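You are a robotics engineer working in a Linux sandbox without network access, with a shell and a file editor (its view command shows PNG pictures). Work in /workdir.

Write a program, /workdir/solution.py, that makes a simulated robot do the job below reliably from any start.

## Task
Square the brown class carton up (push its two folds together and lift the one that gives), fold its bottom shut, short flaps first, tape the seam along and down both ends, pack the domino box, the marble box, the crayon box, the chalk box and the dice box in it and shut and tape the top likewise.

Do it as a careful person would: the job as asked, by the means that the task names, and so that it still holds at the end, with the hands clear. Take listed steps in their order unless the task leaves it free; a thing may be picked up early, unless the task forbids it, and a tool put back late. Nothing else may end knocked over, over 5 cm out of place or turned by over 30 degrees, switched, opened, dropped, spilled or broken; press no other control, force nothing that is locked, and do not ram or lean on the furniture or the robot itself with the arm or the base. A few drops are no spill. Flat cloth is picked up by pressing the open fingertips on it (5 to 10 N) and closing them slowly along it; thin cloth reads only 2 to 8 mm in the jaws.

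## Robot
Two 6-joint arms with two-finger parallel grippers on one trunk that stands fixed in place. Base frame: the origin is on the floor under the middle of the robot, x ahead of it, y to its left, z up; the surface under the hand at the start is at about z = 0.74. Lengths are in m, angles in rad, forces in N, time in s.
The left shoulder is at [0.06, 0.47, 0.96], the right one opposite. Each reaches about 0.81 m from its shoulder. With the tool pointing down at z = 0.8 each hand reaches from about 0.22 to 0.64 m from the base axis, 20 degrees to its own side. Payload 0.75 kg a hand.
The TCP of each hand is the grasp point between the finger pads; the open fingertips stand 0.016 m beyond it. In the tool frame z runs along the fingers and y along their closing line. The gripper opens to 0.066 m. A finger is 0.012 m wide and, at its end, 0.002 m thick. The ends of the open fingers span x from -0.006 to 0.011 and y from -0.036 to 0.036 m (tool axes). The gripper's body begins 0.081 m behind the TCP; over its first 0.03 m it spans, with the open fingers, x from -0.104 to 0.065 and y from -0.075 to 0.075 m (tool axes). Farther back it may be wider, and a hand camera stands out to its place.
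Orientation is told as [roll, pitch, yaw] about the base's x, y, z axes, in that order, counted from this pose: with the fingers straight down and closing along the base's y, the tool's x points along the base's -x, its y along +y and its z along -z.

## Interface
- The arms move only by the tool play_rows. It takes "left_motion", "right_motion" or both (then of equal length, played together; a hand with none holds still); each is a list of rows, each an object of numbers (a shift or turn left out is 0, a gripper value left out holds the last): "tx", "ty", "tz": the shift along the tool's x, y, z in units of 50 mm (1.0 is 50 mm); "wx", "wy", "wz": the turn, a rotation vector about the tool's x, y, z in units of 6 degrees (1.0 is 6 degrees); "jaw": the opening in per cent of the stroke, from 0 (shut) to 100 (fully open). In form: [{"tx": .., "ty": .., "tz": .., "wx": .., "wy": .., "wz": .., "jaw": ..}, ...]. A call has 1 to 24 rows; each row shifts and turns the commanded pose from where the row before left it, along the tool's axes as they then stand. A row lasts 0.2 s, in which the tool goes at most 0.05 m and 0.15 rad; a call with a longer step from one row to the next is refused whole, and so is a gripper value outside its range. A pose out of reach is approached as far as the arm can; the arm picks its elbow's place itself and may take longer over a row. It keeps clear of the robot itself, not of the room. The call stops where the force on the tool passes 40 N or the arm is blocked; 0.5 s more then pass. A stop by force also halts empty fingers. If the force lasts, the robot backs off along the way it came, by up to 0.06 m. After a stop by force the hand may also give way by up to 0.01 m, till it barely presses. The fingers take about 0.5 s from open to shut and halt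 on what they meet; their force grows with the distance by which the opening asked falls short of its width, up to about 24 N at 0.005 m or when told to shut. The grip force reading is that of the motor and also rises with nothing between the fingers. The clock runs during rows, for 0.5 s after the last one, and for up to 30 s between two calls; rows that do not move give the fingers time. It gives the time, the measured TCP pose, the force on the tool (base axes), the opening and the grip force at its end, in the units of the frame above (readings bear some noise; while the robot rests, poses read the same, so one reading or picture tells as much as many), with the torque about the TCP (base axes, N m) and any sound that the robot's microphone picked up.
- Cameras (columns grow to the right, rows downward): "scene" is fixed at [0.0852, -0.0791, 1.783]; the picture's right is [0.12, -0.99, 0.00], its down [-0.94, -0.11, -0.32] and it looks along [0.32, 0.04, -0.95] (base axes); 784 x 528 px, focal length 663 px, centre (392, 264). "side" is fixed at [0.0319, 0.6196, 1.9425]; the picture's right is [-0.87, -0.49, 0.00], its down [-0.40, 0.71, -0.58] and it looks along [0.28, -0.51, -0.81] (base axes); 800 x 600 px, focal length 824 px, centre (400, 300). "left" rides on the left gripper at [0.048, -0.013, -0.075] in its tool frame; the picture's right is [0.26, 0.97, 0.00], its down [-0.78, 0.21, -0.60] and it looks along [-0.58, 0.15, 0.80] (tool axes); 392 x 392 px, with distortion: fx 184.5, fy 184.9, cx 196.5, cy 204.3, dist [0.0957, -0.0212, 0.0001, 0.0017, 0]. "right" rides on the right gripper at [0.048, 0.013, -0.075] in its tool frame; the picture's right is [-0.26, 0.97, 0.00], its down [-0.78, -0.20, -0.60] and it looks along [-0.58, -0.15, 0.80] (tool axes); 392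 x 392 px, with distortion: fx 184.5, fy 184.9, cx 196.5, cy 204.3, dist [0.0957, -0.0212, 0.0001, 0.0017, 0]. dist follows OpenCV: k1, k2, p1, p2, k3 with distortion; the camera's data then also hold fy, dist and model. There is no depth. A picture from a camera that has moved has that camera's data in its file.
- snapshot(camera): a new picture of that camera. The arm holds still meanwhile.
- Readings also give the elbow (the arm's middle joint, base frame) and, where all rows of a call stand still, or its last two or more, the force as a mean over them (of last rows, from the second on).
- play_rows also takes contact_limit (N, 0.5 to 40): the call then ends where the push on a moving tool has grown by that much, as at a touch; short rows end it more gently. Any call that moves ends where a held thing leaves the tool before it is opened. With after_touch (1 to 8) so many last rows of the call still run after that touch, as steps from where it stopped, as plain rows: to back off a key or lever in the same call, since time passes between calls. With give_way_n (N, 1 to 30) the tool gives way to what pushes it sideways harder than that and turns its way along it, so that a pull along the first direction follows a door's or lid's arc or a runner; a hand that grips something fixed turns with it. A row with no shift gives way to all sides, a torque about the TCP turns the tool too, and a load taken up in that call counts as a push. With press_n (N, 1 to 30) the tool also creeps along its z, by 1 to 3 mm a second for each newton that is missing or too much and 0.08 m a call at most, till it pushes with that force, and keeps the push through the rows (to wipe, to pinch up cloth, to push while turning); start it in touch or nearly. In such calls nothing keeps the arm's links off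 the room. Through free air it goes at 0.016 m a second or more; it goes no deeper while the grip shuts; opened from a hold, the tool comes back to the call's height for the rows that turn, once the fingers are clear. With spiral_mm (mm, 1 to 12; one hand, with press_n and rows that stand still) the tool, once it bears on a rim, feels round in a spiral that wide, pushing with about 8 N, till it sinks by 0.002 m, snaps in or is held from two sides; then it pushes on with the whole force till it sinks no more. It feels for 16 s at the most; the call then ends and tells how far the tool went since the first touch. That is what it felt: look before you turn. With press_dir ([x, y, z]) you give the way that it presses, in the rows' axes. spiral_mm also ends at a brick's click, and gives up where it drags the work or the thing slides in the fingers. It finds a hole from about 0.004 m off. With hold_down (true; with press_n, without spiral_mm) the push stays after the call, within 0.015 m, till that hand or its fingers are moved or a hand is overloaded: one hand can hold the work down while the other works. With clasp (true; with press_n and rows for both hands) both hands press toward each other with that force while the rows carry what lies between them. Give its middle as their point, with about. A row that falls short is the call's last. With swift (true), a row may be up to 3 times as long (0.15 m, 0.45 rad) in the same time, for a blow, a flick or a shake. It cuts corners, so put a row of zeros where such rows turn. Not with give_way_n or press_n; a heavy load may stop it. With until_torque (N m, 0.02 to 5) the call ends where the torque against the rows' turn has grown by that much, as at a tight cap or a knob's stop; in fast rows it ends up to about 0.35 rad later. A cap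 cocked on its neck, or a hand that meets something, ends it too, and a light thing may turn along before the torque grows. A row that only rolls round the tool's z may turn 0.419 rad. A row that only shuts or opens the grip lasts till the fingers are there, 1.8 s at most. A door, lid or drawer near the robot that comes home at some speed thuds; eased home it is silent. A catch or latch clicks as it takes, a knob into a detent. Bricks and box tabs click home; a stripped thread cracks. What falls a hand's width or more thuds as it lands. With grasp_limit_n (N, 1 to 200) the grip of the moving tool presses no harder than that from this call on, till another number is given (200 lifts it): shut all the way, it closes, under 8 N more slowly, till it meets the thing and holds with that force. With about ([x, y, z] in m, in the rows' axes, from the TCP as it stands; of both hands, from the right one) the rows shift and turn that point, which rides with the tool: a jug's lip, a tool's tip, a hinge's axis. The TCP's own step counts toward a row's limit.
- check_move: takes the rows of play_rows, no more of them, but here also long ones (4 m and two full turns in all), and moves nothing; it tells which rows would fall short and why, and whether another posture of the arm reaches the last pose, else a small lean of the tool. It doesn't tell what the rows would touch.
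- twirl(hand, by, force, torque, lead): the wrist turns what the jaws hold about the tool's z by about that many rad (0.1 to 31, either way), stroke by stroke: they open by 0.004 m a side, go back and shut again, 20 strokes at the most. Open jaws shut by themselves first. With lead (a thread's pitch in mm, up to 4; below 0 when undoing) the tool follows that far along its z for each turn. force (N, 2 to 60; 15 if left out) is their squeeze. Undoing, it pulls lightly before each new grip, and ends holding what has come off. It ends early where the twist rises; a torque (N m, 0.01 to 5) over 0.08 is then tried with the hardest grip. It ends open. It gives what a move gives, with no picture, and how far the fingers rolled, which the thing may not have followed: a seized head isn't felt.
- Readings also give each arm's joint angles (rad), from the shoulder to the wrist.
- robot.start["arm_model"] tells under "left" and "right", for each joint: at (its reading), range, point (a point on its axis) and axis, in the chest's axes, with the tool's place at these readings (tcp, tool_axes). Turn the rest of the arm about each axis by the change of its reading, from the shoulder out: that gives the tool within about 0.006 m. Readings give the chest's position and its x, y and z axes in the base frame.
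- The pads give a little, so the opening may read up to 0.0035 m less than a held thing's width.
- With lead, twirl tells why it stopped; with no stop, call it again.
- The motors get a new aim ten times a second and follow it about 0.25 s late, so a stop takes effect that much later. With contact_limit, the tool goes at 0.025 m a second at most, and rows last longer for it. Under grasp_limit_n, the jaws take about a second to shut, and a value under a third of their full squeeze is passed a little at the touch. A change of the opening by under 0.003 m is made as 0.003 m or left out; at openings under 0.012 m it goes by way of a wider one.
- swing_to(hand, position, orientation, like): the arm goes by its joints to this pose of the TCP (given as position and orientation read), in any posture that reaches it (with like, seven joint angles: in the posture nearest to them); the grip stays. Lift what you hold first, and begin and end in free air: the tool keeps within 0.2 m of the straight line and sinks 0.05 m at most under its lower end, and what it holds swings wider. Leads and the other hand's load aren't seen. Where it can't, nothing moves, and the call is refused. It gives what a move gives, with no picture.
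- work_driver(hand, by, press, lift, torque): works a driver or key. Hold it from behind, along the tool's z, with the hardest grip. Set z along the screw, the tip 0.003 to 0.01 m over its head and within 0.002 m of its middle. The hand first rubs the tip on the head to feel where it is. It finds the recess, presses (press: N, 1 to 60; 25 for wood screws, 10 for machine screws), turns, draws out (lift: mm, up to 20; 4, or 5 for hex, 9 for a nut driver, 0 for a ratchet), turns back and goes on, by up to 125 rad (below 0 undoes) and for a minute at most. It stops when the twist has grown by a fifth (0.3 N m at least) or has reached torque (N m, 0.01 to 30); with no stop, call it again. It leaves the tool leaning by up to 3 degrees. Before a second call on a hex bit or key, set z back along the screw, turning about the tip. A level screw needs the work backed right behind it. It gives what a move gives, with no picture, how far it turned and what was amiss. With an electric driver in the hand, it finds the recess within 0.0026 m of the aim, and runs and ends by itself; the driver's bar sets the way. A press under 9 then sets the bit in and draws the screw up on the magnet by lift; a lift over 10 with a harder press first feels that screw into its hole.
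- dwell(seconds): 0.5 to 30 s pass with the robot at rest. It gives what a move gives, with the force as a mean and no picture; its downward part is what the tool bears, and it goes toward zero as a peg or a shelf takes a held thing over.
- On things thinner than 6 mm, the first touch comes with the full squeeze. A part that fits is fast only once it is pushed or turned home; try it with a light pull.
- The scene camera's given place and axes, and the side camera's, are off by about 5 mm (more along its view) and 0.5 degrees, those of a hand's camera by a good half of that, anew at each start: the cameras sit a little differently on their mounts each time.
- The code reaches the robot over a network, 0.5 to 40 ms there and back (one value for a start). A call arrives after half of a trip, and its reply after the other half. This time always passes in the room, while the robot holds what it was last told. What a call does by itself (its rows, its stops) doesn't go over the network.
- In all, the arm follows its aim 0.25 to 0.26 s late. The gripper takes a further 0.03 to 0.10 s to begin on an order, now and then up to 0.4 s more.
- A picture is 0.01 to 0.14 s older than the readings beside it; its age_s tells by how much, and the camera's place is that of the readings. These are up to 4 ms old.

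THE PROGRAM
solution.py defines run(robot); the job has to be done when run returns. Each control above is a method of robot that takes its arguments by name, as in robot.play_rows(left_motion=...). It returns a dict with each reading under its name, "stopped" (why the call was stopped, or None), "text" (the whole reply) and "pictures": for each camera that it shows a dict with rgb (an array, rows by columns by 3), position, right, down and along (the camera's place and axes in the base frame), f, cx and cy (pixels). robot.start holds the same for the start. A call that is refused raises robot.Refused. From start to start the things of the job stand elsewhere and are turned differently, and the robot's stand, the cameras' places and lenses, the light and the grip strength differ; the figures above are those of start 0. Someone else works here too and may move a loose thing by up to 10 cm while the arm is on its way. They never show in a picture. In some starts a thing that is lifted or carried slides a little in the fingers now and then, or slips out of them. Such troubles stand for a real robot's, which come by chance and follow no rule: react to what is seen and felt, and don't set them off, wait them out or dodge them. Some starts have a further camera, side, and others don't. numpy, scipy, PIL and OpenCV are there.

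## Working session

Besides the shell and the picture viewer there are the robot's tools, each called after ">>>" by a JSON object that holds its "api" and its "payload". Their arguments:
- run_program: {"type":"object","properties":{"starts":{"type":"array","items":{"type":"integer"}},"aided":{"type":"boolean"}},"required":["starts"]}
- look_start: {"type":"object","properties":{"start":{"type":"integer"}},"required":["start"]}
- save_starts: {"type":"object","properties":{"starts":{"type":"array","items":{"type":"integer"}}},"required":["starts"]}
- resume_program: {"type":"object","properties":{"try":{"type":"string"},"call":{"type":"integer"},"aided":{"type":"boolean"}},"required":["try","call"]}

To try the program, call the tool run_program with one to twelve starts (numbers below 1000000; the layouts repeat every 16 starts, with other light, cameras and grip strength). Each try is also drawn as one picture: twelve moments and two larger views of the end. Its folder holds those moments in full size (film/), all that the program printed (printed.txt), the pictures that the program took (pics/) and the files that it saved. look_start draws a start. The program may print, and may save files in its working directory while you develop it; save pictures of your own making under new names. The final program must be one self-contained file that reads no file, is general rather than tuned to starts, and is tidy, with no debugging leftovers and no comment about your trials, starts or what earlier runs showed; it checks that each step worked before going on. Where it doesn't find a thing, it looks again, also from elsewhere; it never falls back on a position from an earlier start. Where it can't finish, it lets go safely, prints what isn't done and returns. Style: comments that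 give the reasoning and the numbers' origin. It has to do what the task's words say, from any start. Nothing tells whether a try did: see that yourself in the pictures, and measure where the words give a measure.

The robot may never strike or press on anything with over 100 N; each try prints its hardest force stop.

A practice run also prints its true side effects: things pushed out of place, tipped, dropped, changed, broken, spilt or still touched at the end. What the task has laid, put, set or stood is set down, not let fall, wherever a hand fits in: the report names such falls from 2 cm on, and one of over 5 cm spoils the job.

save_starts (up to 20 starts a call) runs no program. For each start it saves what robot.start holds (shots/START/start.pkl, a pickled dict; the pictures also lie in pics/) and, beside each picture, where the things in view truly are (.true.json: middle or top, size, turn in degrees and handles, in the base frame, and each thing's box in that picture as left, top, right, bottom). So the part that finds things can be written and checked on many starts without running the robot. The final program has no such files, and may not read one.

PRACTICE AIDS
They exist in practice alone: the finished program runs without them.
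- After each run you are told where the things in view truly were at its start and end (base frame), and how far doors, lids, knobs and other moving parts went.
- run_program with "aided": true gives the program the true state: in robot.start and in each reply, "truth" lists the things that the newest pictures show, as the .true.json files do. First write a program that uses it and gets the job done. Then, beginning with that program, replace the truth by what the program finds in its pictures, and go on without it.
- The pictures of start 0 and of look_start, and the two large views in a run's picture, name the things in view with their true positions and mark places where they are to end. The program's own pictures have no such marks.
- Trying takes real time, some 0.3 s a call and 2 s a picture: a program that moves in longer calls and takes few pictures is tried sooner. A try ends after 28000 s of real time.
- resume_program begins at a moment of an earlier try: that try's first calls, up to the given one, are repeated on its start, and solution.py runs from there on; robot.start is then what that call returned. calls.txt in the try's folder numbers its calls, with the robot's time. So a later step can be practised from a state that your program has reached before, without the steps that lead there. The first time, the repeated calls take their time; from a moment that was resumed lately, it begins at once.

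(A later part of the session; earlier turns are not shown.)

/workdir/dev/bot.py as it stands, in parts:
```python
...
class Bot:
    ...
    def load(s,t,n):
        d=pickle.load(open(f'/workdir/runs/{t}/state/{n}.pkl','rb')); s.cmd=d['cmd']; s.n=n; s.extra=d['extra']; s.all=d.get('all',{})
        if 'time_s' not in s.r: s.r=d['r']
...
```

```bash
cd /workdir && cat src/40_job.py
```

```text
# ---------------------------------------------------------------- the job
class Job:
    def __init__(self, robot):
        self.arms = Arms(robot)
        self.eyes = Eyes(self.arms)
        self.things = dict(BOUNDS)      # what the hands and the carton have to keep clear of
        self.blank = self.carton = self.gun = None

    def clearance(self, points, but=()):
        return min(thing.distance(points) for name, thing in self.things.items() if name not in but)

    def hand_room(self, hand, poses, opening=STROKE):
        return min(reach(hand, poses), self.clearance(np.vstack([hand_points(pose, opening) for pose in poses]), ['beyond']))

    def park(self, *hands):
        self.arms.travel({hand: PARKED[hand] for hand in hands or HANDS}, dict.fromkeys(hands or HANDS, 100))

    @staticmethod
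    def clear_of(hand, pose, by):
        """The pose backed off along the fingers by this much, or as far as the arm allows."""
        return next((backed(pose, by * part) for part in (1, 0.85, 0.7, 0.55, 0.4) if reach(hand, [backed(pose, by * part)]) > 0.004), pose)

    def arrive(self, goals, jaws, back=0.05, tolerance=0.003):
        """Travel to well behind the goals, take out the arms' errors nearer to them, and go in along the fingers."""
        self.arms.travel({hand: self.clear_of(hand, pose, back + 0.06) for hand, pose in goals.items()}, jaws)
        for hand in goals:
            self.arms.correct(hand)
        self.arms.follow({hand: [self.clear_of(hand, pose, back)] for hand, pose in goals.items()}, step=0.025)
        self.arms.settle(*goals, rounds=2, tolerance=tolerance)
        self.arms.follow({hand: [pose] for hand, pose in goals.items()}, step=0.02)
        self.arms.settle(*goals, rounds=2, tolerance=tolerance)

    def withdraw(self, *hands, by=0.11):
        for hand in hands:
            self.arms.yield_up(hand)
        self.arms.follow({hand: [self.clear_of(hand, self.arms.aim[hand], by)] for hand in hands}, step=0.02)

    def unload(self, hand):
        """Lift a hand that presses on the carton straight up: on a slant it would drag the carton along."""
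        self.arms.yield_up(hand)
        self.arms.shift(hand, 0.035 * Z, step=0.012)
        self.arms.settle(hand, rounds=1)

    def pinch(self, *hands):
        self.arms.grip(dict.fromkeys(hands, 0))
        for hand in hands:
            if not 0.0012 < self.arms.width(hand) < 0.008:
                raise Snag(f'the {hand} hand has no flap in its fingers')

    def survey(self):
        self.park()
        self.things.update(self.eyes.goods())
        self.gun = self.eyes.gun()
        self.things.update(self.gun.blocks())

    # -------------------------------------------------------- squaring up
    def stop_room(self, blank, ahead):
        return min(ROOM, self.hand_room('left', [stop_pose(blank, ahead, corner) for corner in (0, 50, 95)], 0))

    def stop_place(self, blank):
        return max((0, -0.015, 0.015), key=lambda ahead: self.stop_room(blank, ahead))

    def room_to_square(self, blank, floor=-1):
        def rooms():
            yield self.clearance(blank.footprint()) + 0.012
            yield self.hand_room('right', [lifter_pose(blank, 0), lifter_pose(blank, 97)])
            yield self.stop_room(blank, self.stop_place(blank))
            yield self.hand_room('right', [backed(self.tube_pinch(replace(blank, corner=45), 0, 25), 0.05)])
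        return least_of(rooms(), floor)

    def make_room(self):
        """Slide the flat carton to where both folds can be reached and it can rise freely."""
        blank = self.blank = self.eyes.blank()
        if self.room_to_square(blank) > 0.8 * ROOM:
            return
        grid = itertools.product(np.arange(0.38, 0.5, 0.015), np.arange(-0.26, 0.0, 0.01), range(-110, -69, 5))
        places = sorted((Blank(np.array([x, y, 0]), yaw) for x, y, yaw in grid),
                        key=lambda b: np.linalg.norm(b.footprint() - blank.footprint()))
        goal = roomiest(places, self.room_to_square, 'square the carton')
        self.note('slide', blank, goal, self.room_to_square(blank), self.room_to_square(goal))

        def presser(part):
            # The fingertips hold better on card than the card does on the table, so it follows them.
            at = Blank(blank.middle + part * (goal.middle - blank.middle), blank.yaw + part * (goal.yaw - blank.yaw))
            return {'right': tip_at(at.at(0.09, z=0.009), frame(lean(at.u, 5), -at.ahead))}

        self.arrive({'right': shifted(presser(0)['right'], 0.01 * Z)}, {'right': 100})
        self.arms.go('right', presser(0)['right'], step=0.006)
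        self.arms.press('right', 12)
        self.arms.track(presser, np.linspace(0, 1, 7)[1:], pieces=3, free=Z)
        self.arms.settle('right', rounds=2, free=Z)
        self.withdraw('right')
        self.park('right')
        self.blank = self.eyes.blank()

    def square(self):
        """The left hand stops one fold, the right hand pushes the other one toward it and lifts it as it gives."""
        arms, blank = self.arms, self.blank
        ahead = self.stop_place(blank)
        goals = {'left': stop_pose(blank, ahead), 'right': lifter_pose(blank, 0)}
        arms.travel({hand: shifted(pose, 0.09 * Z) for hand, pose in goals.items()}, {'left': 0, 'right': 100})
        arms.follow({hand: [shifted(pose, 0.02 * Z)] for hand, pose in goals.items()})
        arms.settle(*HANDS, rounds=2)
        arms.touch_down(*HANDS)
        self.note('down', arms.pose('left')[0], arms.force('left'), arms.pose('right')[0], arms.force('right'))
        # Fingertips that drag on the table would wedge there, so they travel just over it.
        arms.aim['right'] = shifted(goals['right'], Z * (arms.pose('right')[0][2] + 0.005 - goals['right'][0][2]))
        arms.go('right', arms.aim['right'])
        arms.settle('right', tolerance=0.002, rounds=3)
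        slack = arms.force('right') @ blank.u
        for _ in range(16):
            arms.follow({'left': [arms.aim['left']], 'right': [shifted(arms.aim['right'], -0.007 * blank.u)]})
            self.note('push', *[(arms.force(hand) @ blank.u, arms.force(hand)[2], arms.missing(hand) @ blank.u, arms.pose(hand)[0][2]) for hand in HANDS])
            if arms.force('right') @ blank.u - max(slack, 0) > 10:
                break
            arms.correct('right', free=blank.u)
            arms.correct('left', free=Z, gain=0.6)
        else:
            raise Snag('the folds were not felt between the hands')
        # The fingers rise with the fold, for it would bind if it had to slide on them, and ease off if the push grows.
        felt = {hand: arms.pose(hand)[0] - goals[hand][0] for hand in HANDS}
        radius = WIDTH + arms.missing('right') @ blank.u
        for corner in range(5, 101, 5):
            spoke = blank.u * cos(corner) + Z * sin(corner)
            poses = {'right': lifter_pose(blank, corner, radius)}
            if corner > 30:
                poses['left'] = stop_pose(blank, ahead, corner)
            arms.follow({hand: [shifted(pose, felt[hand])] for hand, pose in poses.items()}, step=0.01)
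            for hand in poses:
                arms.correct(hand, free=spoke if hand == 'right' else None, gain=0.6)
            radius += np.clip(0.001 * (arms.force('right') @ spoke - 12), 0, 0.006)
        # Opened past square and kept there, the creases hold it up against its own weight.
        arms.wait(20)
        self.check('held')
        for corner in range(90, 29, -10):
            arms.go('right', shifted(lifter_pose(blank, corner), felt['right'] - 0.025 * Z + 0.0004 * (90 - corner) * blank.u), step=0.012)
        arms.follow({'left': [backed(arms.aim['left'], 0.08)], 'right': [backed(arms.aim['right'], 0.1)]}, step=0.02)
        self.park()
        self.blank = self.eyes.tube(replace(blank, corner=45))
        if self.blank.corner < 30:
            raise Snag('the carton has not opened')

    @staticmethod
    def tube_pinch(tube, tilt, bend):
        """Fingers astride the uppermost bottom flap of the lying tube, straight above its centre of weight."""
        hinge = tube.at(WIDTH / 2 * cos(tube.corner), -WALL / 2, 0.002 + WIDTH * sin(tube.corner))
        up = Z * sin(bend) - tube.ahead * cos(bend)
        return hinge + up * (FLAP - 0.022), frame(-up * cos(tilt) - tube.u * sin(tilt), tube.u)

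    def room_to_hold(self, carton, floor=-1):
        def rooms():
            yield self.clearance(carton.footprint()) + 0.005
            for hand, pose in haul_poses(carton).items():
                yield reach(hand, [backed(pose, 0.05), pose])
        return least_of(rooms(), floor)

    def stand_up(self):
        """Take the tube by a bottom flap and stand it on its top flaps, so that the bottom is uppermost."""
        arms, tube = self.arms, self.blank
        along = -WIDTH / 2 * cos(tube.corner)

        def path(option):
            tilt, bend, carton = option
            start = self.tube_pinch(tube, tilt, bend)
            point, axes = pinch_pose(carton, 'far', along, tilt, 0)
            end = point, axes @ turn(Z, 180)
            poses = [start]
            for part in np.linspace(0, 1, 9):
                point, axes = between(start, end, part)
                # The tube's lowest edge swings through below the hand and has to stay over the table.
                hang = (1.7 * FLAP + WALL) * sin(90 * part) + WIDTH * sin(tube.corner) * cos(90 * part)
                poses.append((point + Z * max(0.025, TABLE + hang + 0.03 - point[2]), axes))
            return poses + [end]

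        def room(option, floor):
            def rooms():
                yield self.clearance(option[2].footprint()) / 2.5       # it lands blind, give or take 4 cm
                poses = path(option)
                yield self.hand_room('right', [backed(poses[0], 0.05)] + poses + [backed(poses[-1], 0.04)])
            return least_of(rooms(), floor)

        # Relieved of its own weight, the tube opens by some 10 degrees more.
        places = Carton(np.array([0.4, -0.22, 0]), -70, RIM_ON_FLAPS, tube.corner + 10).nearby(0.04, 10)
        option = roomiest(((tilt, bend, carton) for carton in places for bend in (20, 30) for tilt in (10, 20, 0, -15)),
                          room, 'stand the carton up')
        self.note('stand', option, room(option, -1))
        poses = path(option)
        # The flap is level when the fingers go round it. They bend it up, or their grip would press the tube flat.
        start = self.tube_pinch(tube, option[0], 0)[0], poses[0][1]
        arms.travel({'right': shifted(backed(start, 0.06), 0.09 * Z)}, {'right': 100})
        arms.go('right', backed(start, 0.06))
        arms.settle('right', rounds=2)
        arms.go('right', start, step=0.02)
        arms.go('right', shifted(poses[0], 0.004 * Z), step=0.012)
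        arms.settle('right', rounds=2)
        self.pinch('right')
        self.check('pinched')
        arms.follow({'right': poses[1:-1]}, step=0.025)
        arms.settle('right', rounds=2)
        self.check('hanging')
        arms.go('right', poses[-1], step=0.008)
        arms.settle('right', rounds=2, free=Z)
        self.leave(option[2], 'right')

    def leave(self, carton, *hands):
        """Let go of the carton, which should now be like this, and see how it is."""
        self.arms.let_go(dict.fromkeys(hands, 100))
        self.withdraw(*hands)
        self.park(*hands)
        self.carton = self.eyes.carton(carton)

    def take_hold(self, hands=HANDS):
        poses = haul_poses(self.carton)
        self.arrive({hand: poses[hand] for hand in hands}, dict.fromkeys(hands, 100), tolerance=0.005)
        self.pinch(*hands)

    def haul(self, goal, hands=HANDS, lift=0.0, pieces=2):
        """With the long flaps in hand, bring the carton to the goal's place, corner angle and flap angles."""
        start = self.carton

        def poses(part):
            carton = start.toward(goal, part)
            both = haul_poses(replace(carton, rim=carton.rim + lift * min(1, 4 * part, 4 - 4 * part)))
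            return {hand: both[hand] for hand in hands}

        self.arms.track(poses, np.linspace(0, 1, 9)[1:], pieces, limit=0.025)
        self.carton = goal

    def fetch(self):
        """Have the right hand drag the carton to where the left hand can take hold of it too."""
        for _ in range(3):
            if self.room_to_hold(self.carton) > 0.012:
                return
            places = replace(self.carton, middle=np.array([0.38, -0.16, 0]), yaw=-45).nearby(0.04)
            goal = roomiest(places, self.room_to_hold, 'hold the carton', enough=0.03)
            self.note('fetch', goal, self.room_to_hold(goal))
            self.take_hold(['right'])
            self.haul(goal, ['right'], pieces=3)
            self.arms.settle('right', rounds=2, limit=0.025)
            self.leave(goal, 'right')
        raise Snag('the carton is out of the left hand\'s reach')

    def spread_and_leave(self):
        """Bend the long flaps outward, out of the way; card keeps about half of a bend."""
        self.haul(replace(self.carton, flaps={**self.carton.flaps, 'near': -32, 'far': -32}))
        self.check('spread')
        self.haul(replace(self.carton, flaps={**self.carton.flaps, 'near': -13, 'far': -13}), pieces=1)
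        self.arms.settle(*HANDS, rounds=2, limit=0.025)
        self.leave(self.carton, *HANDS)

    def room_to_shut(self, carton, floor=-1):
        def rooms():
            yield self.clearance(carton.footprint()) + 0.008
            for pose in (folder_pose(carton, 58), straddle_pose(carton), anchor_pose(carton), anchor_pose(carton, 90, 0.052, -0.05),
                         end_pusher_pose(carton, 'left', 115)):
                yield reach('left', [pose])
            for pose in end_pusher_pose(carton, 'right', -15), span_pose(carton, 0.06):
                yield reach('right', [pose])
            for face, along in (END, -0.035), (TOP, 0.13):
                yield reach('right', [holding(gun_pose(carton, face.place(along, 0, 0.03), face.tilt))])
        return least_of(rooms(), floor)

    def bench(self, rim):
        """The place at which the carton is shut and taped: both hands and the gun have to reach it."""
        best = roomiest(Carton(np.array([0.375, -0.165, 0]), -42, rim).nearby(0.04, 10), self.room_to_shut, 'shut the carton', enough=0.03)
        self.note('bench', best, self.room_to_shut(best))
        return best

    def keep_at_bench(self, needed):
        """The light carton wanders as it is worked on, and is brought back when that leaves too little room."""
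        for _ in range(2):
            goal = replace(self.bench(self.carton.rim), corner=self.carton.corner, flaps=self.carton.flaps)
            self.note('room', self.room_to_shut(self.carton))
            if self.room_to_shut(self.carton) > min(needed, self.room_to_shut(goal) - 0.008):
                return
            self.fetch()
            self.take_hold()
            self.haul(goal, lift=0.01)
            self.arms.settle(*HANDS, rounds=2, free=Z, limit=0.025)
            self.leave(goal, *HANDS)

    def true_up(self):
        """The creases spring back to a slant. Pulled as far past square and kept there, they settle near square."""
        self.fetch()
        start = self.carton
        goal = roomiest(replace(start, corner=137).nearby(), lambda goal, floor: least_of(
            (self.room_to_hold(start.toward(goal, part), floor) for part in (1, 0.6)), floor), 'pull the carton square')
        self.note('shear', self.room_to_hold(start), goal, self.room_to_hold(goal))
        self.take_hold()
        self.haul(goal, pieces=3)
        self.arms.settle(*HANDS, rounds=1, limit=0.025)
        self.check('sheared')
        self.arms.wait(30)
        self.haul(replace(self.carton, corner=90))
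        self.haul(replace(self.bench(RIM_ON_FLAPS), flaps=self.carton.flaps), lift=0.012)
        self.spread_and_leave()

    # -------------------------------------------------------- shutting
    def fold_short_flaps(self):
        """Both at once, so that the two pushes cancel and the light carton stays where it is."""
        self.keep_at_bench(0.004)
        arms, carton = self.arms, self.carton

        def poses(angle):
            return {end: end_pusher_pose(carton, end, angle) for end in ENDS}

        self.arrive(poses(min(carton.flaps[end] for end in ENDS) - 15), dict.fromkeys(HANDS, 50))
        arms.track(poses, range(-5, 116, 10), pieces=5)
        arms.settle(*HANDS, rounds=2)
        self.check('short in')
        arms.wait(30)
        arms.track(poses, (100, 80, 60, 45))
        self.withdraw(*HANDS)
        self.park()
        self.carton = self.eyes.carton(replace(carton, flaps={**carton.flaps, 'left': 68, 'right': 68}))

    def fold_far_flap(self):
        """A long flap jams on short flaps that have sprung up, so the right hand holds those down until the far flap
        is over them. That flap is first creased in the left hand's grip, since a push would only shove the carton along."""
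        self.keep_at_bench(0.018)
        arms, carton = self.arms, self.carton
        self.arrive({'right': span_pose(carton, 0.05)}, {'right': 100}, back=0.03)
        arms.go('right', span_pose(carton, -0.008), step=0.012)
        arms.settle('right', rounds=2)
        self.arrive({'left': folder_pose(carton, carton.flaps['far'])}, {'left': 100})
        self.pinch('left')
        self.check('span')

        def folder(angle):
            return {'left': folder_pose(carton, angle)}

        def pusher(angle):
            return {'left': anchor_pose(carton, angle, 0.052, -0.05)}

        arms.track(folder, np.linspace(carton.flaps['far'], 58, 10)[1:], pieces=3, limit=0.025)
        self.check('far in')
        arms.wait(4)
        arms.track(folder, (48, 38), limit=0.025)
        arms.let_go({'left': 70})
        self.withdraw('left', by=0.07)
        self.arrive(pusher(15), {'left': 0}, back=0.02)
        self.check('far rest')
        arms.track(pusher, range(22, 60, 6), pieces=2)
        self.withdraw('right', by=0.12)
        arms.track(pusher, (70, 80, 90), pieces=2, free=Z)
        arms.press('left', 13)
        arms.settle('left', rounds=2, free=Z)
        self.park('right')
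        self.carton = self.eyes.carton(replace(carton, flaps={**carton.flaps, 'left': 90, 'right': 90, 'far': 90}))

    def fold_near_flap(self):
        """The left hand holds the carton down meanwhile, and then takes over both flaps."""
        arms, carton = self.arms, self.carton

        def pusher(angle):
            return {'right': side_pusher_pose(carton, angle)}

        first = carton.flaps['near'] - 15
        self.arrive(pusher(first), {'right': 100})
        arms.track(pusher, np.linspace(first, 68, 10)[1:], pieces=4)
        self.check('near in')
        arms.track(pusher, (78, 88), pieces=2, free=Z)
        arms.press('right', 7)
        self.unload('left')
        self.check('flat')
        self.straddle()
        self.withdraw('right', by=0.1)
        self.park('right')
        self.carton = self.eyes.carton(replace(carton, flaps=dict.fromkeys(carton.flaps, 90.0)))

    def straddle(self):
        pose = straddle_pose(self.carton)
        self.arrive({'left': shifted(pose, 0.015 * Z)}, {'left': 100}, back=0.02)
        self.arms.go('left', pose, step=0.006)
        self.arms.press('left', 13)
        self.arms.settle('left', rounds=2, free=Z)

    # -------------------------------------------------------- taping
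    def way_to_gun(self):
        """Poses from high above the gun down to its handle. If the gun points straight away from the shoulder, the
        wrist would be stretched out and rolled to its stop: the hand then comes in on a curve and grips a little askew."""
        def path(option):
            skew, side = option
            keys = [shifted(holding(replace(self.gun, yaw=self.gun.yaw + side * (skew + swing)).pose()), height * Z)
                    for swing, height in ((35, 0.26), (25, 0.11), (0, 0.04), (0, 0))]
            return [between(a, b, part) for a, b in zip(keys, keys[1:-1]) for part in np.arange(4) / 4] + keys[-2:]

        return path(roomiest(itertools.product((0, 4, 8, 12), (-1, 1)), lambda option, floor: reach('right', path(option)),
                             'take the gun', enough=0.015))

    def take_gun(self):
        arms, path = self.arms, self.way_to_gun()
        arms.travel({'right': path[0]}, {'right': 90})
        arms.follow({'right': path[1:-2]})
        arms.correct('right')
        arms.go('right', path[-2])
        arms.settle('right')
        arms.go('right', path[-1], step=0.015)
        arms.settle('right', rounds=1)
        arms.grip({'right': 0})
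        if not 0.017 < arms.width('right') < 0.028:
            raise Snag('the handle of the gun is not in the fingers')
        arms.follow({'right': path[-2::-1]}, step=0.025)

    def put_gun_back(self):
        arms, path = self.arms, self.way_to_gun()
        arms.travel({'right': path[0]}, step=0.035)
        arms.follow({'right': path[1:-3]})
        arms.correct('right')
        arms.follow({'right': path[-3:-1]})
        arms.settle('right', rounds=3)
        arms.go('right', shifted(path[-1], -0.004 * Z), step=0.01)
        arms.let_go({'right': 90})
        arms.follow({'right': path[-2::-1]})

    def tape_half(self):
        """From the middle along the seam and down the right end, while the left hand holds the carton and its flaps."""
        self.take_gun()
        taper = Taper(self.arms, self.carton)
        taper.find_seam(0.02)
        taper.draw(-0.015)
        taper.fly((0.165, 0.03, 72), (0.165, -0.02, 88))
        taper.end()
        taper.fly((0.155, 0.015, 85), (0.135, 0.05, 72), (0.1, 0.1, 66))
        self.put_gun_back()
        self.unload('left')
        self.withdraw('left', by=0.08)
        self.park()
        self.carton = self.eyes.carton(self.carton)

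    def tape_other_half(self):
        """The gun would twist in the fingers if it pushed on the left end, so the carton is turned half round instead."""
        goal = self.bench(self.carton.rim)
        self.slide(replace(goal, yaw=goal.yaw + 180, flaps=self.carton.flaps), lambda carton: self.room_to_shut(half_turned(carton)) > 0.012)
        self.carton = half_turned(self.carton)
        self.straddle()
        self.tape_half()

    # -------------------------------------------------------- carrying between the hands
    def plan_clasps(self, path, edge, options):
        """The best holds for the left hand on this edge and the right hand on the opposite one, and the room they leave."""
        def room(clasp):
            ends = [backed(clasp.pose(box, -ROOM), 0.03) for box in (path[0], path[-1])]
            return self.hand_room(clasp.hand, [ends[0]] + [clasp.pose(box, 0) for box in path] + [ends[1]])

        clasps = [roomiest((Clasp(hand, edge * (sign, sign, 1), *option) for option in options), lambda clasp, floor: room(clasp),
                           'clasp the carton', least=-np.inf) for hand, sign in zip(HANDS, (1, -1))]
        return min(map(room, clasps)), clasps

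    def carry(self, path, clasps, give, outcome):
        """Clasp the carton so that each soft arm gives way by `give` (about 2 mm a newton), and take it through these poses."""
        arms = self.arms

        def poses(box, squeeze):
            return {clasp.hand: clasp.pose(box, squeeze) for clasp in clasps}

        def move(box, squeeze, step):
            arms.follow({hand: [pose] for hand, pose in poses(box, squeeze).items()}, step=step)
            for clasp in clasps:
                arms.correct(clasp.hand, free=box[1] @ clasp.out, gain=0.6, limit=0.035)
            lack = give + np.mean([arms.missing(clasp.hand) @ box[1] @ clasp.out for clasp in clasps])
            self.note('   carry', squeeze, lack, *[arms.force(hand) @ box[1] @ clasps[0].out for hand in HANDS], *[arms.missing(hand) for hand in HANDS])
            return lack

        self.arrive(poses(path[0], -ROOM), dict.fromkeys(HANDS, 100), 0.03, 0.005)
        squeeze = -0.008
        while (lack := move(path[0], squeeze, 0.008)) > 0.002:
            squeeze += min(lack, 0.01)
            if squeeze > give + 0.025:
                raise Snag('the carton is not felt between the hands')
        self.check('clasped')
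        for box in path[1:]:
            squeeze = min(squeeze + 0.5 * move(box, squeeze, 0.016), give + 0.025)
        self.check('carried')
        move(path[-1], squeeze - give, 0.008)
        arms.follow({hand: [pose] for hand, pose in poses(path[-1], -ROOM).items()}, step=0.008)
        self.withdraw(*HANDS)
        self.park()
        self.carton = self.eyes.carton(outcome)

    def slide(self, goal, good_enough):
        """Slide the shut carton to the goal, in as few strokes as the left arm's reach allows."""
        holds = list(itertools.product((62, 70, 78), (-1, 1), (20, 0)))

        def strokes():
            rest = goal.yaw - self.carton.yaw
            for count in range(1 + int(abs(rest) / 115), 6):
                for aside, bulge in (0, 0), (0, -0.02), (-0.02, -0.02), (0.02, 0), (-0.03, -0.04):
                    stage = replace(goal, yaw=self.carton.yaw + rest / count, middle=goal.middle + aside * Y * (count > 1))
                    cartons = [self.carton.toward(stage, part) for part in np.linspace(0, 1, 7)]
                    for carton in cartons[1:-1]:
                        carton.middle = carton.middle + bulge * Y
                    free = self.clearance(np.vstack([carton.footprint() for carton in cartons[1:]])) + 0.005
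                    if free > 0:
                        path = [carton.pose() for carton in cartons]
                        room, clasps = self.plan_clasps(path, cartons[3].edge_toward(way(115), 0.012), holds)
                        yield min(room, free), path, clasps, stage

        for _ in range(6):
            if abs(goal.yaw - self.carton.yaw) < 25 and good_enough(self.carton):
                return
            room, path, clasps, stage = roomiest(strokes(), lambda stroke, floor: stroke[0], 'turn the carton', enough=0.01, least=-0.005)
            self.note('stroke', room, *clasps, stage)
            self.carry(path, clasps, 0.007, stage)
        raise Snag('the carton does not turn')

    def turn_over(self):
        """The carton is lifted clear of everything, rolled over about the diagonal between the hands and set down."""
        def plan(start):
            edge = start.edge_toward(Y, -0.02)      # near the open side, which is to be the top
            diagonal = start.yaw + bearing(edge)
            aloft = Carton(np.array([0.39, -0.08, 0]), start.yaw + near_angle(95 - diagonal, 0), TABLE + 0.3).pose()
            down = replace(start, yaw=2 * diagonal - start.yaw, rim=RIM_ON_BOTTOM, flaps=dict.fromkeys(start.flaps, 0.0))
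            landed = down.pose()[0], start.pose()[1] @ turn(level(edge), 180)
            rolls = [(aloft[0], aloft[1] @ turn(level(edge), -roll)) for roll in range(0, 181, 20)]
            raised = shifted(start.pose(), 0.04 * Z)
            path = [start.pose(), shifted(start.pose(), 0.015 * Z), raised, between(raised, rolls[0], 0.5), *rolls]
            path += [between(rolls[-1], shifted(landed, 0.1 * Z), 0.5)] + [shifted(landed, height * Z) for height in (0.07, 0.02, 0, -0.012)]
            return *self.plan_clasps(path, edge, [(35, 1)]), path, replace(down, yaw=near_angle(down.yaw, -45, 180))

        places = replace(self.carton, middle=np.array([0.385, -0.165, 0]), yaw=near_angle(-120, self.carton.yaw, 180)).nearby(0.02, 5)
        goal = roomiest(places, lambda carton, floor: min(plan(carton)[0], self.clearance(carton.footprint())), 'turn the carton over', 0.02)
        self.slide(goal, lambda carton: plan(carton)[0] > 0.008)
        room, clasps, path, down = plan(self.carton)
        self.note('over', room)
        self.carry(path, clasps, 0.013, down)

    def steps(self):
        return [self.survey, self.make_room, self.square, self.stand_up, self.true_up, self.fold_short_flaps, self.fold_far_flap, self.fold_near_flap,
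                self.tape_half, self.tape_other_half, self.turn_over]
```

```bash
cd /workdir && cat src/35_tape.py; cat dev/lk.py dev/build.py; ls runs | tail -8; ls runs/092_start8/looks runs/092_start8/pics | head -60
```

```text
# ---------------------------------------------------------------- taping
@dataclass
class Face:
    """A face of the carton that takes tape, in the carton's (u, n, z). The tilt is one at which the roller alone
    touches it. The tape takes from about 5 N on, and the squeeze is how far the soft arm has to be sent in for that.
    Under that load the arm gives way across the seam by the drift, and the gun rocks so that the roller sinks."""
    origin: np.ndarray
    along: np.ndarray
    out: np.ndarray
    tilt: float
    squeeze: float
    drift: float
    sink: float = 0.0

    def place(self, along, side, off):
        return self.origin + along * self.along + side * Y + (ROLLER_RADIUS + off) * self.out


TOP, END = Face(np.zeros(3), X, Z, 66, 0.024, 0.008), Face(LENGTH / 2 * X, Z, X, 110, 0.024, -0.007, 0.018)
RIP_EVERY = 0.02       # the reel is heard each time that this much tape has been laid on the seam


class Taper:
    """Rolls tape onto the seam. The roller is 0.2 m from the fingers and so up to 0.03 m from where it is read,
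    while the tape takes only within 0.013 m of the seam. So it goes by ear: the reel rips only while tape is laid.
    The roller is never steered under load, for 2 N across it turn the gun in the fingers."""

    def __init__(self, arms, carton):
        self.arms, self.carton = arms, carton
        self.top, self.handle = replace(TOP), arms.width('right')
        self.place, self.tilt = np.array([0.07, 0, 0.1]), self.top.tilt       # where the roller is sent
        self.side = 0.0          # how far beside the seam the roller reads when it is on it
        self.level = 0.02        # and how high it reads when it is on the top
        self.ripped_at = np.inf  # where along the top the reel was last heard
        self.sag = np.zeros(3)
        arms.travel({'right': holding(gun_pose(carton, self.place, self.tilt))})
        self.move([(np.array([0.07, 0, 0.075]), self.tilt)])
        self.sag = Z * (self.place - self.read())[2]

    def read(self):
        return (held(self.arms.pose('right'))[0] - self.carton.at(0)) @ turn(Z, self.carton.yaw)

    def move(self, stations, step=0.012):
        """Send the roller on straight lines through these (place, tilt)."""
        poses = []
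        for place, tilt in stations:
            for part in np.linspace(0, 1, 2 + int(abs(tilt - self.tilt) / 8))[1:]:
                # Beyond the right end the arm is at full stretch; with the gun less steep the hand stays nearer.
                choice = [holding(gun_pose(self.carton, self.place + part * (place - self.place), self.tilt + part * (tilt - self.tilt) - less))
                          for less in range(0, 25, 2)]
                poses.append(next((pose for pose in choice if reach('right', [pose]) > 0.005), choice[0]))
            self.place, self.tilt = place, tilt
        self.arms.follow({'right': poses}, step=step)

    def fly(self, *stations):
        """Through free air by these (u, z, tilt), reckoned from the top as it was felt."""
        self.move([(np.array([u, self.side, z + self.level]) + self.sag, tilt) for u, z, tilt in stations], step=0.02)

    def rips(self):
        count, self.arms.sounds = self.arms.sounds.count('rip'), []
        return count

    def pried(self):
        """From 7 N or so on, the gun levers the fingers apart, and would next turn in them."""
        return self.arms.width('right') > self.handle + 0.0016

    def press_on(self, face, along, side, hover=0.015):
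        """Returns how far beside `side` the roller has come to bear."""
        goal = face.place(along, side - face.drift, hover) + self.level * Z
        self.move([(goal + self.sag, face.tilt)], step=0.02)
        self.rips()
        self.handle = self.arms.width('right')
        for done in range(14):
            error = goal - self.read()
            error -= face.out * (error @ face.out)
            lack = face.squeeze - (self.read() + self.sag - self.place) @ face.out
            if lack < 0.003 or self.pried():
                beside = self.read()[1] - side
                face.drift += 0.6 * beside
                if face is self.top:
                    self.level = self.read()[2] - ROLLER_RADIUS
                return beside
            # It gets over its place while it is still free.
            free = lack > 0.7 * face.squeeze
            inward = min(lack, 0.014) if done > 2 or np.linalg.norm(error) < 0.004 or not free else 0
            self.move([(self.place + 0.7 * error * free - inward * face.out, face.tilt)])
        raise Snag('the roller does not meet the carton')

    def press_true(self, face, along, side, hover=0.015):
        if abs(self.press_on(face, along, side, hover)) > 0.005:
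            self.lift(face)
            self.press_on(face, along, side, hover)

    def lift(self, face):
        self.move([(self.place + (face.squeeze + 0.02) * face.out, face.tilt)])

    def roll(self, face, end, step):
        """Roll toward `end`. Yields where the roller is after each step, and whether it has run off an edge."""
        forth, track = np.sign(end - self.read() @ face.along) * face.along, [self.read()] * 2
        while (end * face.along - track[-1]) @ forth > 0:
            if (self.place - self.sag - track[-1]) @ forth > 0.05:
                raise Snag('the roller is caught')
            self.move([(self.place + step * forth, face.tilt)])
            track.append(self.read())
            yield track[-1] @ face.along, (track[-3] - track[-1]) @ face.out > 0.007

    def find_seam(self, near):
        """Dab the top in a row across the seam; the seam is in the middle of the dabs that take. The reel rips only
        on a new spot, so the row is staggered."""
        sides, taken = {}, []
        for index in sorted(range(-5, 6), key=abs):
            if not taken or index - 1 in taken or index + 1 in taken:
                spot = max(np.clip(near, 0.0, 0.02) + np.array([-0.008, 0.04]), key=lambda spot: abs(spot + 0.008 - self.ripped_at))
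                self.press_on(self.top, spot, self.side + 0.008 * index)
                along, sides[index], _ = self.read()
                if self.rips():
                    taken.append(index)
                    self.ripped_at = along
                note('   dab', spot, index, self.read(), index in taken)
                self.lift(self.top)
        if not taken:
            raise Snag('the tape does not take on the seam')
        self.side = np.mean([sides.get(end + step, sides[end]) for end, out in ((min(taken), -1), (max(taken), 1)) for step in (0, out)])

    def draw(self, start):
        """Lay tape on the top from `start` to the right edge. Where the reel falls silent the roller has left
        the seam: that is found anew, and the gap is done again."""
        for _ in range(4):
            self.press_true(self.top, start, self.side)
            self.ripped_at = start = self.read()[0]
            whole = True
            for at, off_edge in self.roll(self.top, 0.17, 0.009):
                note('   top', at, self.read(), self.arms.sounds, off_edge, self.arms.force('right'))
                if off_edge:
                    break
                self.ripped_at = at if self.rips() else self.ripped_at
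                # There is more way between two rips while the gun leans into the stroke, and at the edge.
                whole = at - self.ripped_at < (2.6 if at > 0.09 or at - start < 0.05 else 1.8) * RIP_EVERY
                if not whole:
                    break
            self.lift(self.top)
            if whole:
                return
            start = max(start, self.ripped_at - 0.015)
            self.find_seam(start)
        raise Snag('the roller keeps leaving the seam')

    def push(self, face, by):
        for _ in range(round(by / 0.003)):
            if not self.pried():
                face.squeeze += 0.003
                self.move([(self.place - 0.003 * face.out, face.tilt)])

    def bite(self, face, side):
        """Press on a wall, 3 cm under its edge, harder and harder till the tape is heard to take."""
        self.press_true(face, face.sink - 0.03, side, 0.025)
        for _ in range(3):
            note('   bite', side, face.squeeze, self.read(), self.arms.sounds, self.arms.force('right') @ turn(Z, self.carton.yaw), self.arms.width('right') * 10)
            if self.rips():
                return True
            self.push(face, 0.003)
        return self.rips() > 0

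    def end(self):
        """Tape the upper 5 cm of the right end. From the lowest spot up, the reel rips twice and again at the edge."""
        side, offsets, more = self.side, [0.013, -0.013, 0.024, -0.024, 0], 0.009
        for attempt in range(7):
            face = replace(END)
            if self.bite(face, side):
                self.push(face, more)       # for the push varies as the arm moves
                for _ in self.roll(face, face.sink + self.level - 0.052 - 0.003 * min(attempt, 3), 0.007):
                    note('   down', self.read(), self.rips())
                count = 0
                for at, off_edge in self.roll(face, face.sink + self.level + 0.03, 0.004):
                    count += self.rips()
                    note('   end', at, self.read(), count, off_edge, self.arms.force('right') @ turn(Z, self.carton.yaw), self.arms.width('right') * 10)
                    if off_edge or count == 3:
                        break
                if count >= 3:
                    self.lift(face)
                    return
                more, side = min(more + 0.003, 0.012), side + 0.004 * (1, -2, 3)[attempt % 3]
            elif offsets:
                side = self.side + offsets.pop(0)
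            # Drawn away so far that the tape is cut, the reel will be heard again at the same spot.
            self.lift(face)
            self.fly((0.16, 0.05, (face.tilt + self.top.tilt) / 2))
        raise Snag('the tape does not take on the end')
import pickle,glob,os,sys,tempfile
def looks(run):
    run=sorted(glob.glob('/workdir/runs/'+run+'*'))[-1]
    return [pickle.load(open(f,'rb')) for f in sorted(glob.glob(run+'/looks/*.pkl'),key=lambda f:int(os.path.basename(f)[:-4]))]
def sol():
    os.chdir(tempfile.mkdtemp()); G={'__name__':'sol'}; exec(compile(open('/workdir/solution.py').read(),'solution.py','exec'),G); return G
# build.py [run step] [-l last] : src/*.py + dev/tail.py -> solution.py ; prints the call to resume from
import sys,glob,re
a=sys.argv[1:]; last=None
if '-l' in a: i=a.index('-l'); last=int(a[i+1]); del a[i:i+2]
res=None; steps=None
if '-s' in a: i=a.index('-s'); steps=a[i+1]; del a[i:i+2]
if a:
    run=sorted(glob.glob('/workdir/runs/'+a[0]+'*'))[-1].split('/')[-1]; res=(run,int(a[1]))
    for l in open(f'/workdir/runs/{run}/log.txt'):
        if re.match(r'\d+ #### (step|end) %s\b'%a[1],l): print('resume',run,'call',l.split()[0])
s=''.join(open(f).read() for f in sorted(glob.glob('/workdir/src/*.py')))+open('/workdir/dev/tail.py').read()+f'\nRESUME={res!r}\nLAST={last!r}\nSTEPS={steps!r}\n'
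open('/workdir/solution.py','w').write(s); compile(s,'solution.py','exec')
088_start12
089_start12
090_start12
091_start12
092_start1
092_start14
092_start5
092_start8
runs/092_start8/looks:
12.pkl
16.pkl
2.pkl
20.pkl
26.pkl
31.pkl
35.pkl
38.pkl
4.pkl
43.pkl
45.pkl
48.pkl
6.pkl
7.pkl

runs/092_start8/pics:
000_left.json
000_left.png
000_right.json
000_right.png
000_scene.json
000_scene.png
000_side.json
000_side.png
002_scene.json
002_scene.png
004_right.json
004_right.png
006_left.json
006_left.png
007_right.json
007_right.png
014_left.json
014_left.png
018_left.json
018_left.png
023_left.json
023_left.png
030_left.json
030_left.png
036_left.json
036_left.png
040_left.json
040_left.png
044_left.json
044_left.png
051_right.json
051_right.png
053_right.json
053_right.png
056_right.json
056_right.png
```

```bash
cd /workdir && python3 -c "
import cv2,numpy as np,glob
rows=[]
for s in (8,14):
    fs=sorted(glob.glob(f'runs/092_start{s}/pics/*_left.png'))[2:]+sorted(glob.glob(f'runs/092_start{s}/pics/*_right.png'))[-3:]
    ims=[cv2.imread(f) for f in fs]
    print([f.split('/')[-1] for f in fs])
    ims=ims[:10]
    rows+= [np.hstack(ims[:5]),np.hstack(ims[5:10])]
cv2.imwrite('v/m.png',np.vstack(rows))
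"; cat runs/092_start8/pics/014_left.json; python3 -c "
import pickle;d=pickle.load(open('/workdir/runs/092_start8/looks/12.pkl','rb'));print(d)"
```

```text
['014_left.png', '018_left.png', '023_left.png', '030_left.png', '036_left.png', '040_left.png', '044_left.png', '051_right.png', '053_right.png', '056_right.png']
['010_left.png', '013_left.png', '018_left.png', '023_left.png', '029_left.png', '035_left.png', '037_left.png', '044_right.png', '046_right.png', '049_right.png']
{"position": [0.4546, 0.2638, 0.9325], "right": [0.1595, -0.9851, 0.0646], "down": [-0.9193, -0.1244, 0.3734], "along": [-0.3597, -0.1189, -0.9254], "f": 184.5, "cx": 196.5, "cy": 204.3, "fy": 184.9, "dist": [0.0957, -0.0212, 0.0001, 0.0017, 0], "model": "radial", "age_s": 0.021}{'truth': {'brown class carton': {'name': 'brown class carton', 'centre': [0.438, -0.16, 0.742], 'size': [0.24, 0.101, 0.004], 'yaw': -100.0, 'tilt': 0, 'foot_top_z': [0.74, 0.743]}, 'domino box': {'name': 'domino box', 'centre': [0.448, 0.252, 0.767], 'size': [0.115, 0.05, 0.036], 'yaw': 175.0, 'tilt': 0, 'foot_top_z': [0.749, 0.785]}, 'inside': {'name': 'brown class carton inside', 'top': [0.394, -0.152, 0.828], 'size': [0.228, 0.158], 'yaw': -100.0}, 'marble box': {'name': 'marble box', 'centre': [0.583, 0.259, 0.768], 'size': [0.075, 0.054, 0.038], 'yaw': 168.0, 'tilt': 0, 'foot_top_z': [0.749, 0.787]}, 'crayon box': {'name': 'crayon box', 'centre': [0.556, 0.091, 0.763], 'size': [0.095, 0.055, 0.028], 'yaw': 170.0, 'tilt': 0, 'foot_top_z': [0.749, 0.777]}, 'chalk box': {'name': 'chalk box', 'centre': [0.434, 0.153, 0.762], 'size': [0.088, 0.052, 0.026], 'yaw': 177.0, 'tilt': 0, 'foot_top_z': [0.749, 0.775]}, 'dice box': {'name': 'dice box', 'centre': [0.567, 0.176, 0.765], 'size': [0.07, 0.044, 0.032], 'yaw': 174.0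, 'tilt': 0, 'foot_top_z': [0.749, 0.781]}, 'goods board': {'name': 'goods board', 'centre': [0.501, 0.184, 0.744], 'size': [0.24, 0.26, 0.009], 'yaw': 82.0, 'tilt': 0, 'foot_top_z': [0.74, 0.749]}, 'left bottom flap': {'name': 'brown class carton left bottom flap', 'centre': [0.355, -0.11, 0.749], 'handles': [[0.316, -0.131, 0.75]], 'moves': 'turns', 'axis': [-0.17, -0.98, 0.03], 'pivot': [0.398, -0.117, 0.749], 'now': 0.0, 'shut_open': [90.0, 0.0]}, 'left wall': {'name': 'brown class carton left wall', 'centre': [0.444, -0.125, 0.749], 'moves': 'turns', 'axis': [-0.99, 0.17, 0.0], 'pivot': [0.429, -0.209, 0.75], 'now': 2.0, 'shut_open': [90.0, 0.0]}, 'front bottom flap': {'name': 'brown class carton front bottom flap', 'centre': [0.345, -0.144, 0.742], 'handles': [[0.318, -0.099, 0.742]], 'moves': 'turns', 'axis': [0.17, 0.99, 0.0], 'pivot': [0.388, -0.151, 0.742], 'now': 0.0, 'shut_open': [90.0, 0.0]}, 'left top flap': {'name': 'brown class carton left top flap', 'centre': [0.533, -0.141, 0.749], 'handles': [[0.567, -0.147, 0.749]], 'moves': 'turns', 'axis': [0.17, 0.98, -0.03], 'pivot': [0.49, -0.133, 0.749], 'now': 0.0, 'shut_open': [90.0, 0.0]}}, 'pictures': {'left': {'position': array([0.4546, 0.2638, 0.9325]), 'right': array([ 0.1595, -0.9851,  0.0646]), 'down': array([-0.9193, -0.1244,  0.3734]), 'along': array([-0.3597, -0.1189, -0.9254]), 'f': 184.5, 'cx': 196.5, 'cy': 204.3, 'fy': 184.9, 'dist': array([ 0.0957, -0.0212,  0.0001,  0.0017,  0.    ]), 'model': 'radial', 'age_s': 0.021}}, 'call': 12, 'tag': 'domino', 'poses': {'left': (array([0.426 , 0.2542, 0.8475]), array([[ 0.96139529, -0.08942857,  0.26023378],
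       [-0.0873344 , -0.99598575, -0.01962352],
       [ 0.26094404, -0.00386141, -0.9653462 ]])), 'right': (array([ 0.22  , -0.6209,  1.1138]), array([[-0.999996  , -0.00193911, -0.00205909],
       [-0.00199999,  0.99954815,  0.02999144],
       [ 0.002     ,  0.02999544, -0.99954803]]))}, 'widths': {'left': 0.066, 'right': 0.066}}
```

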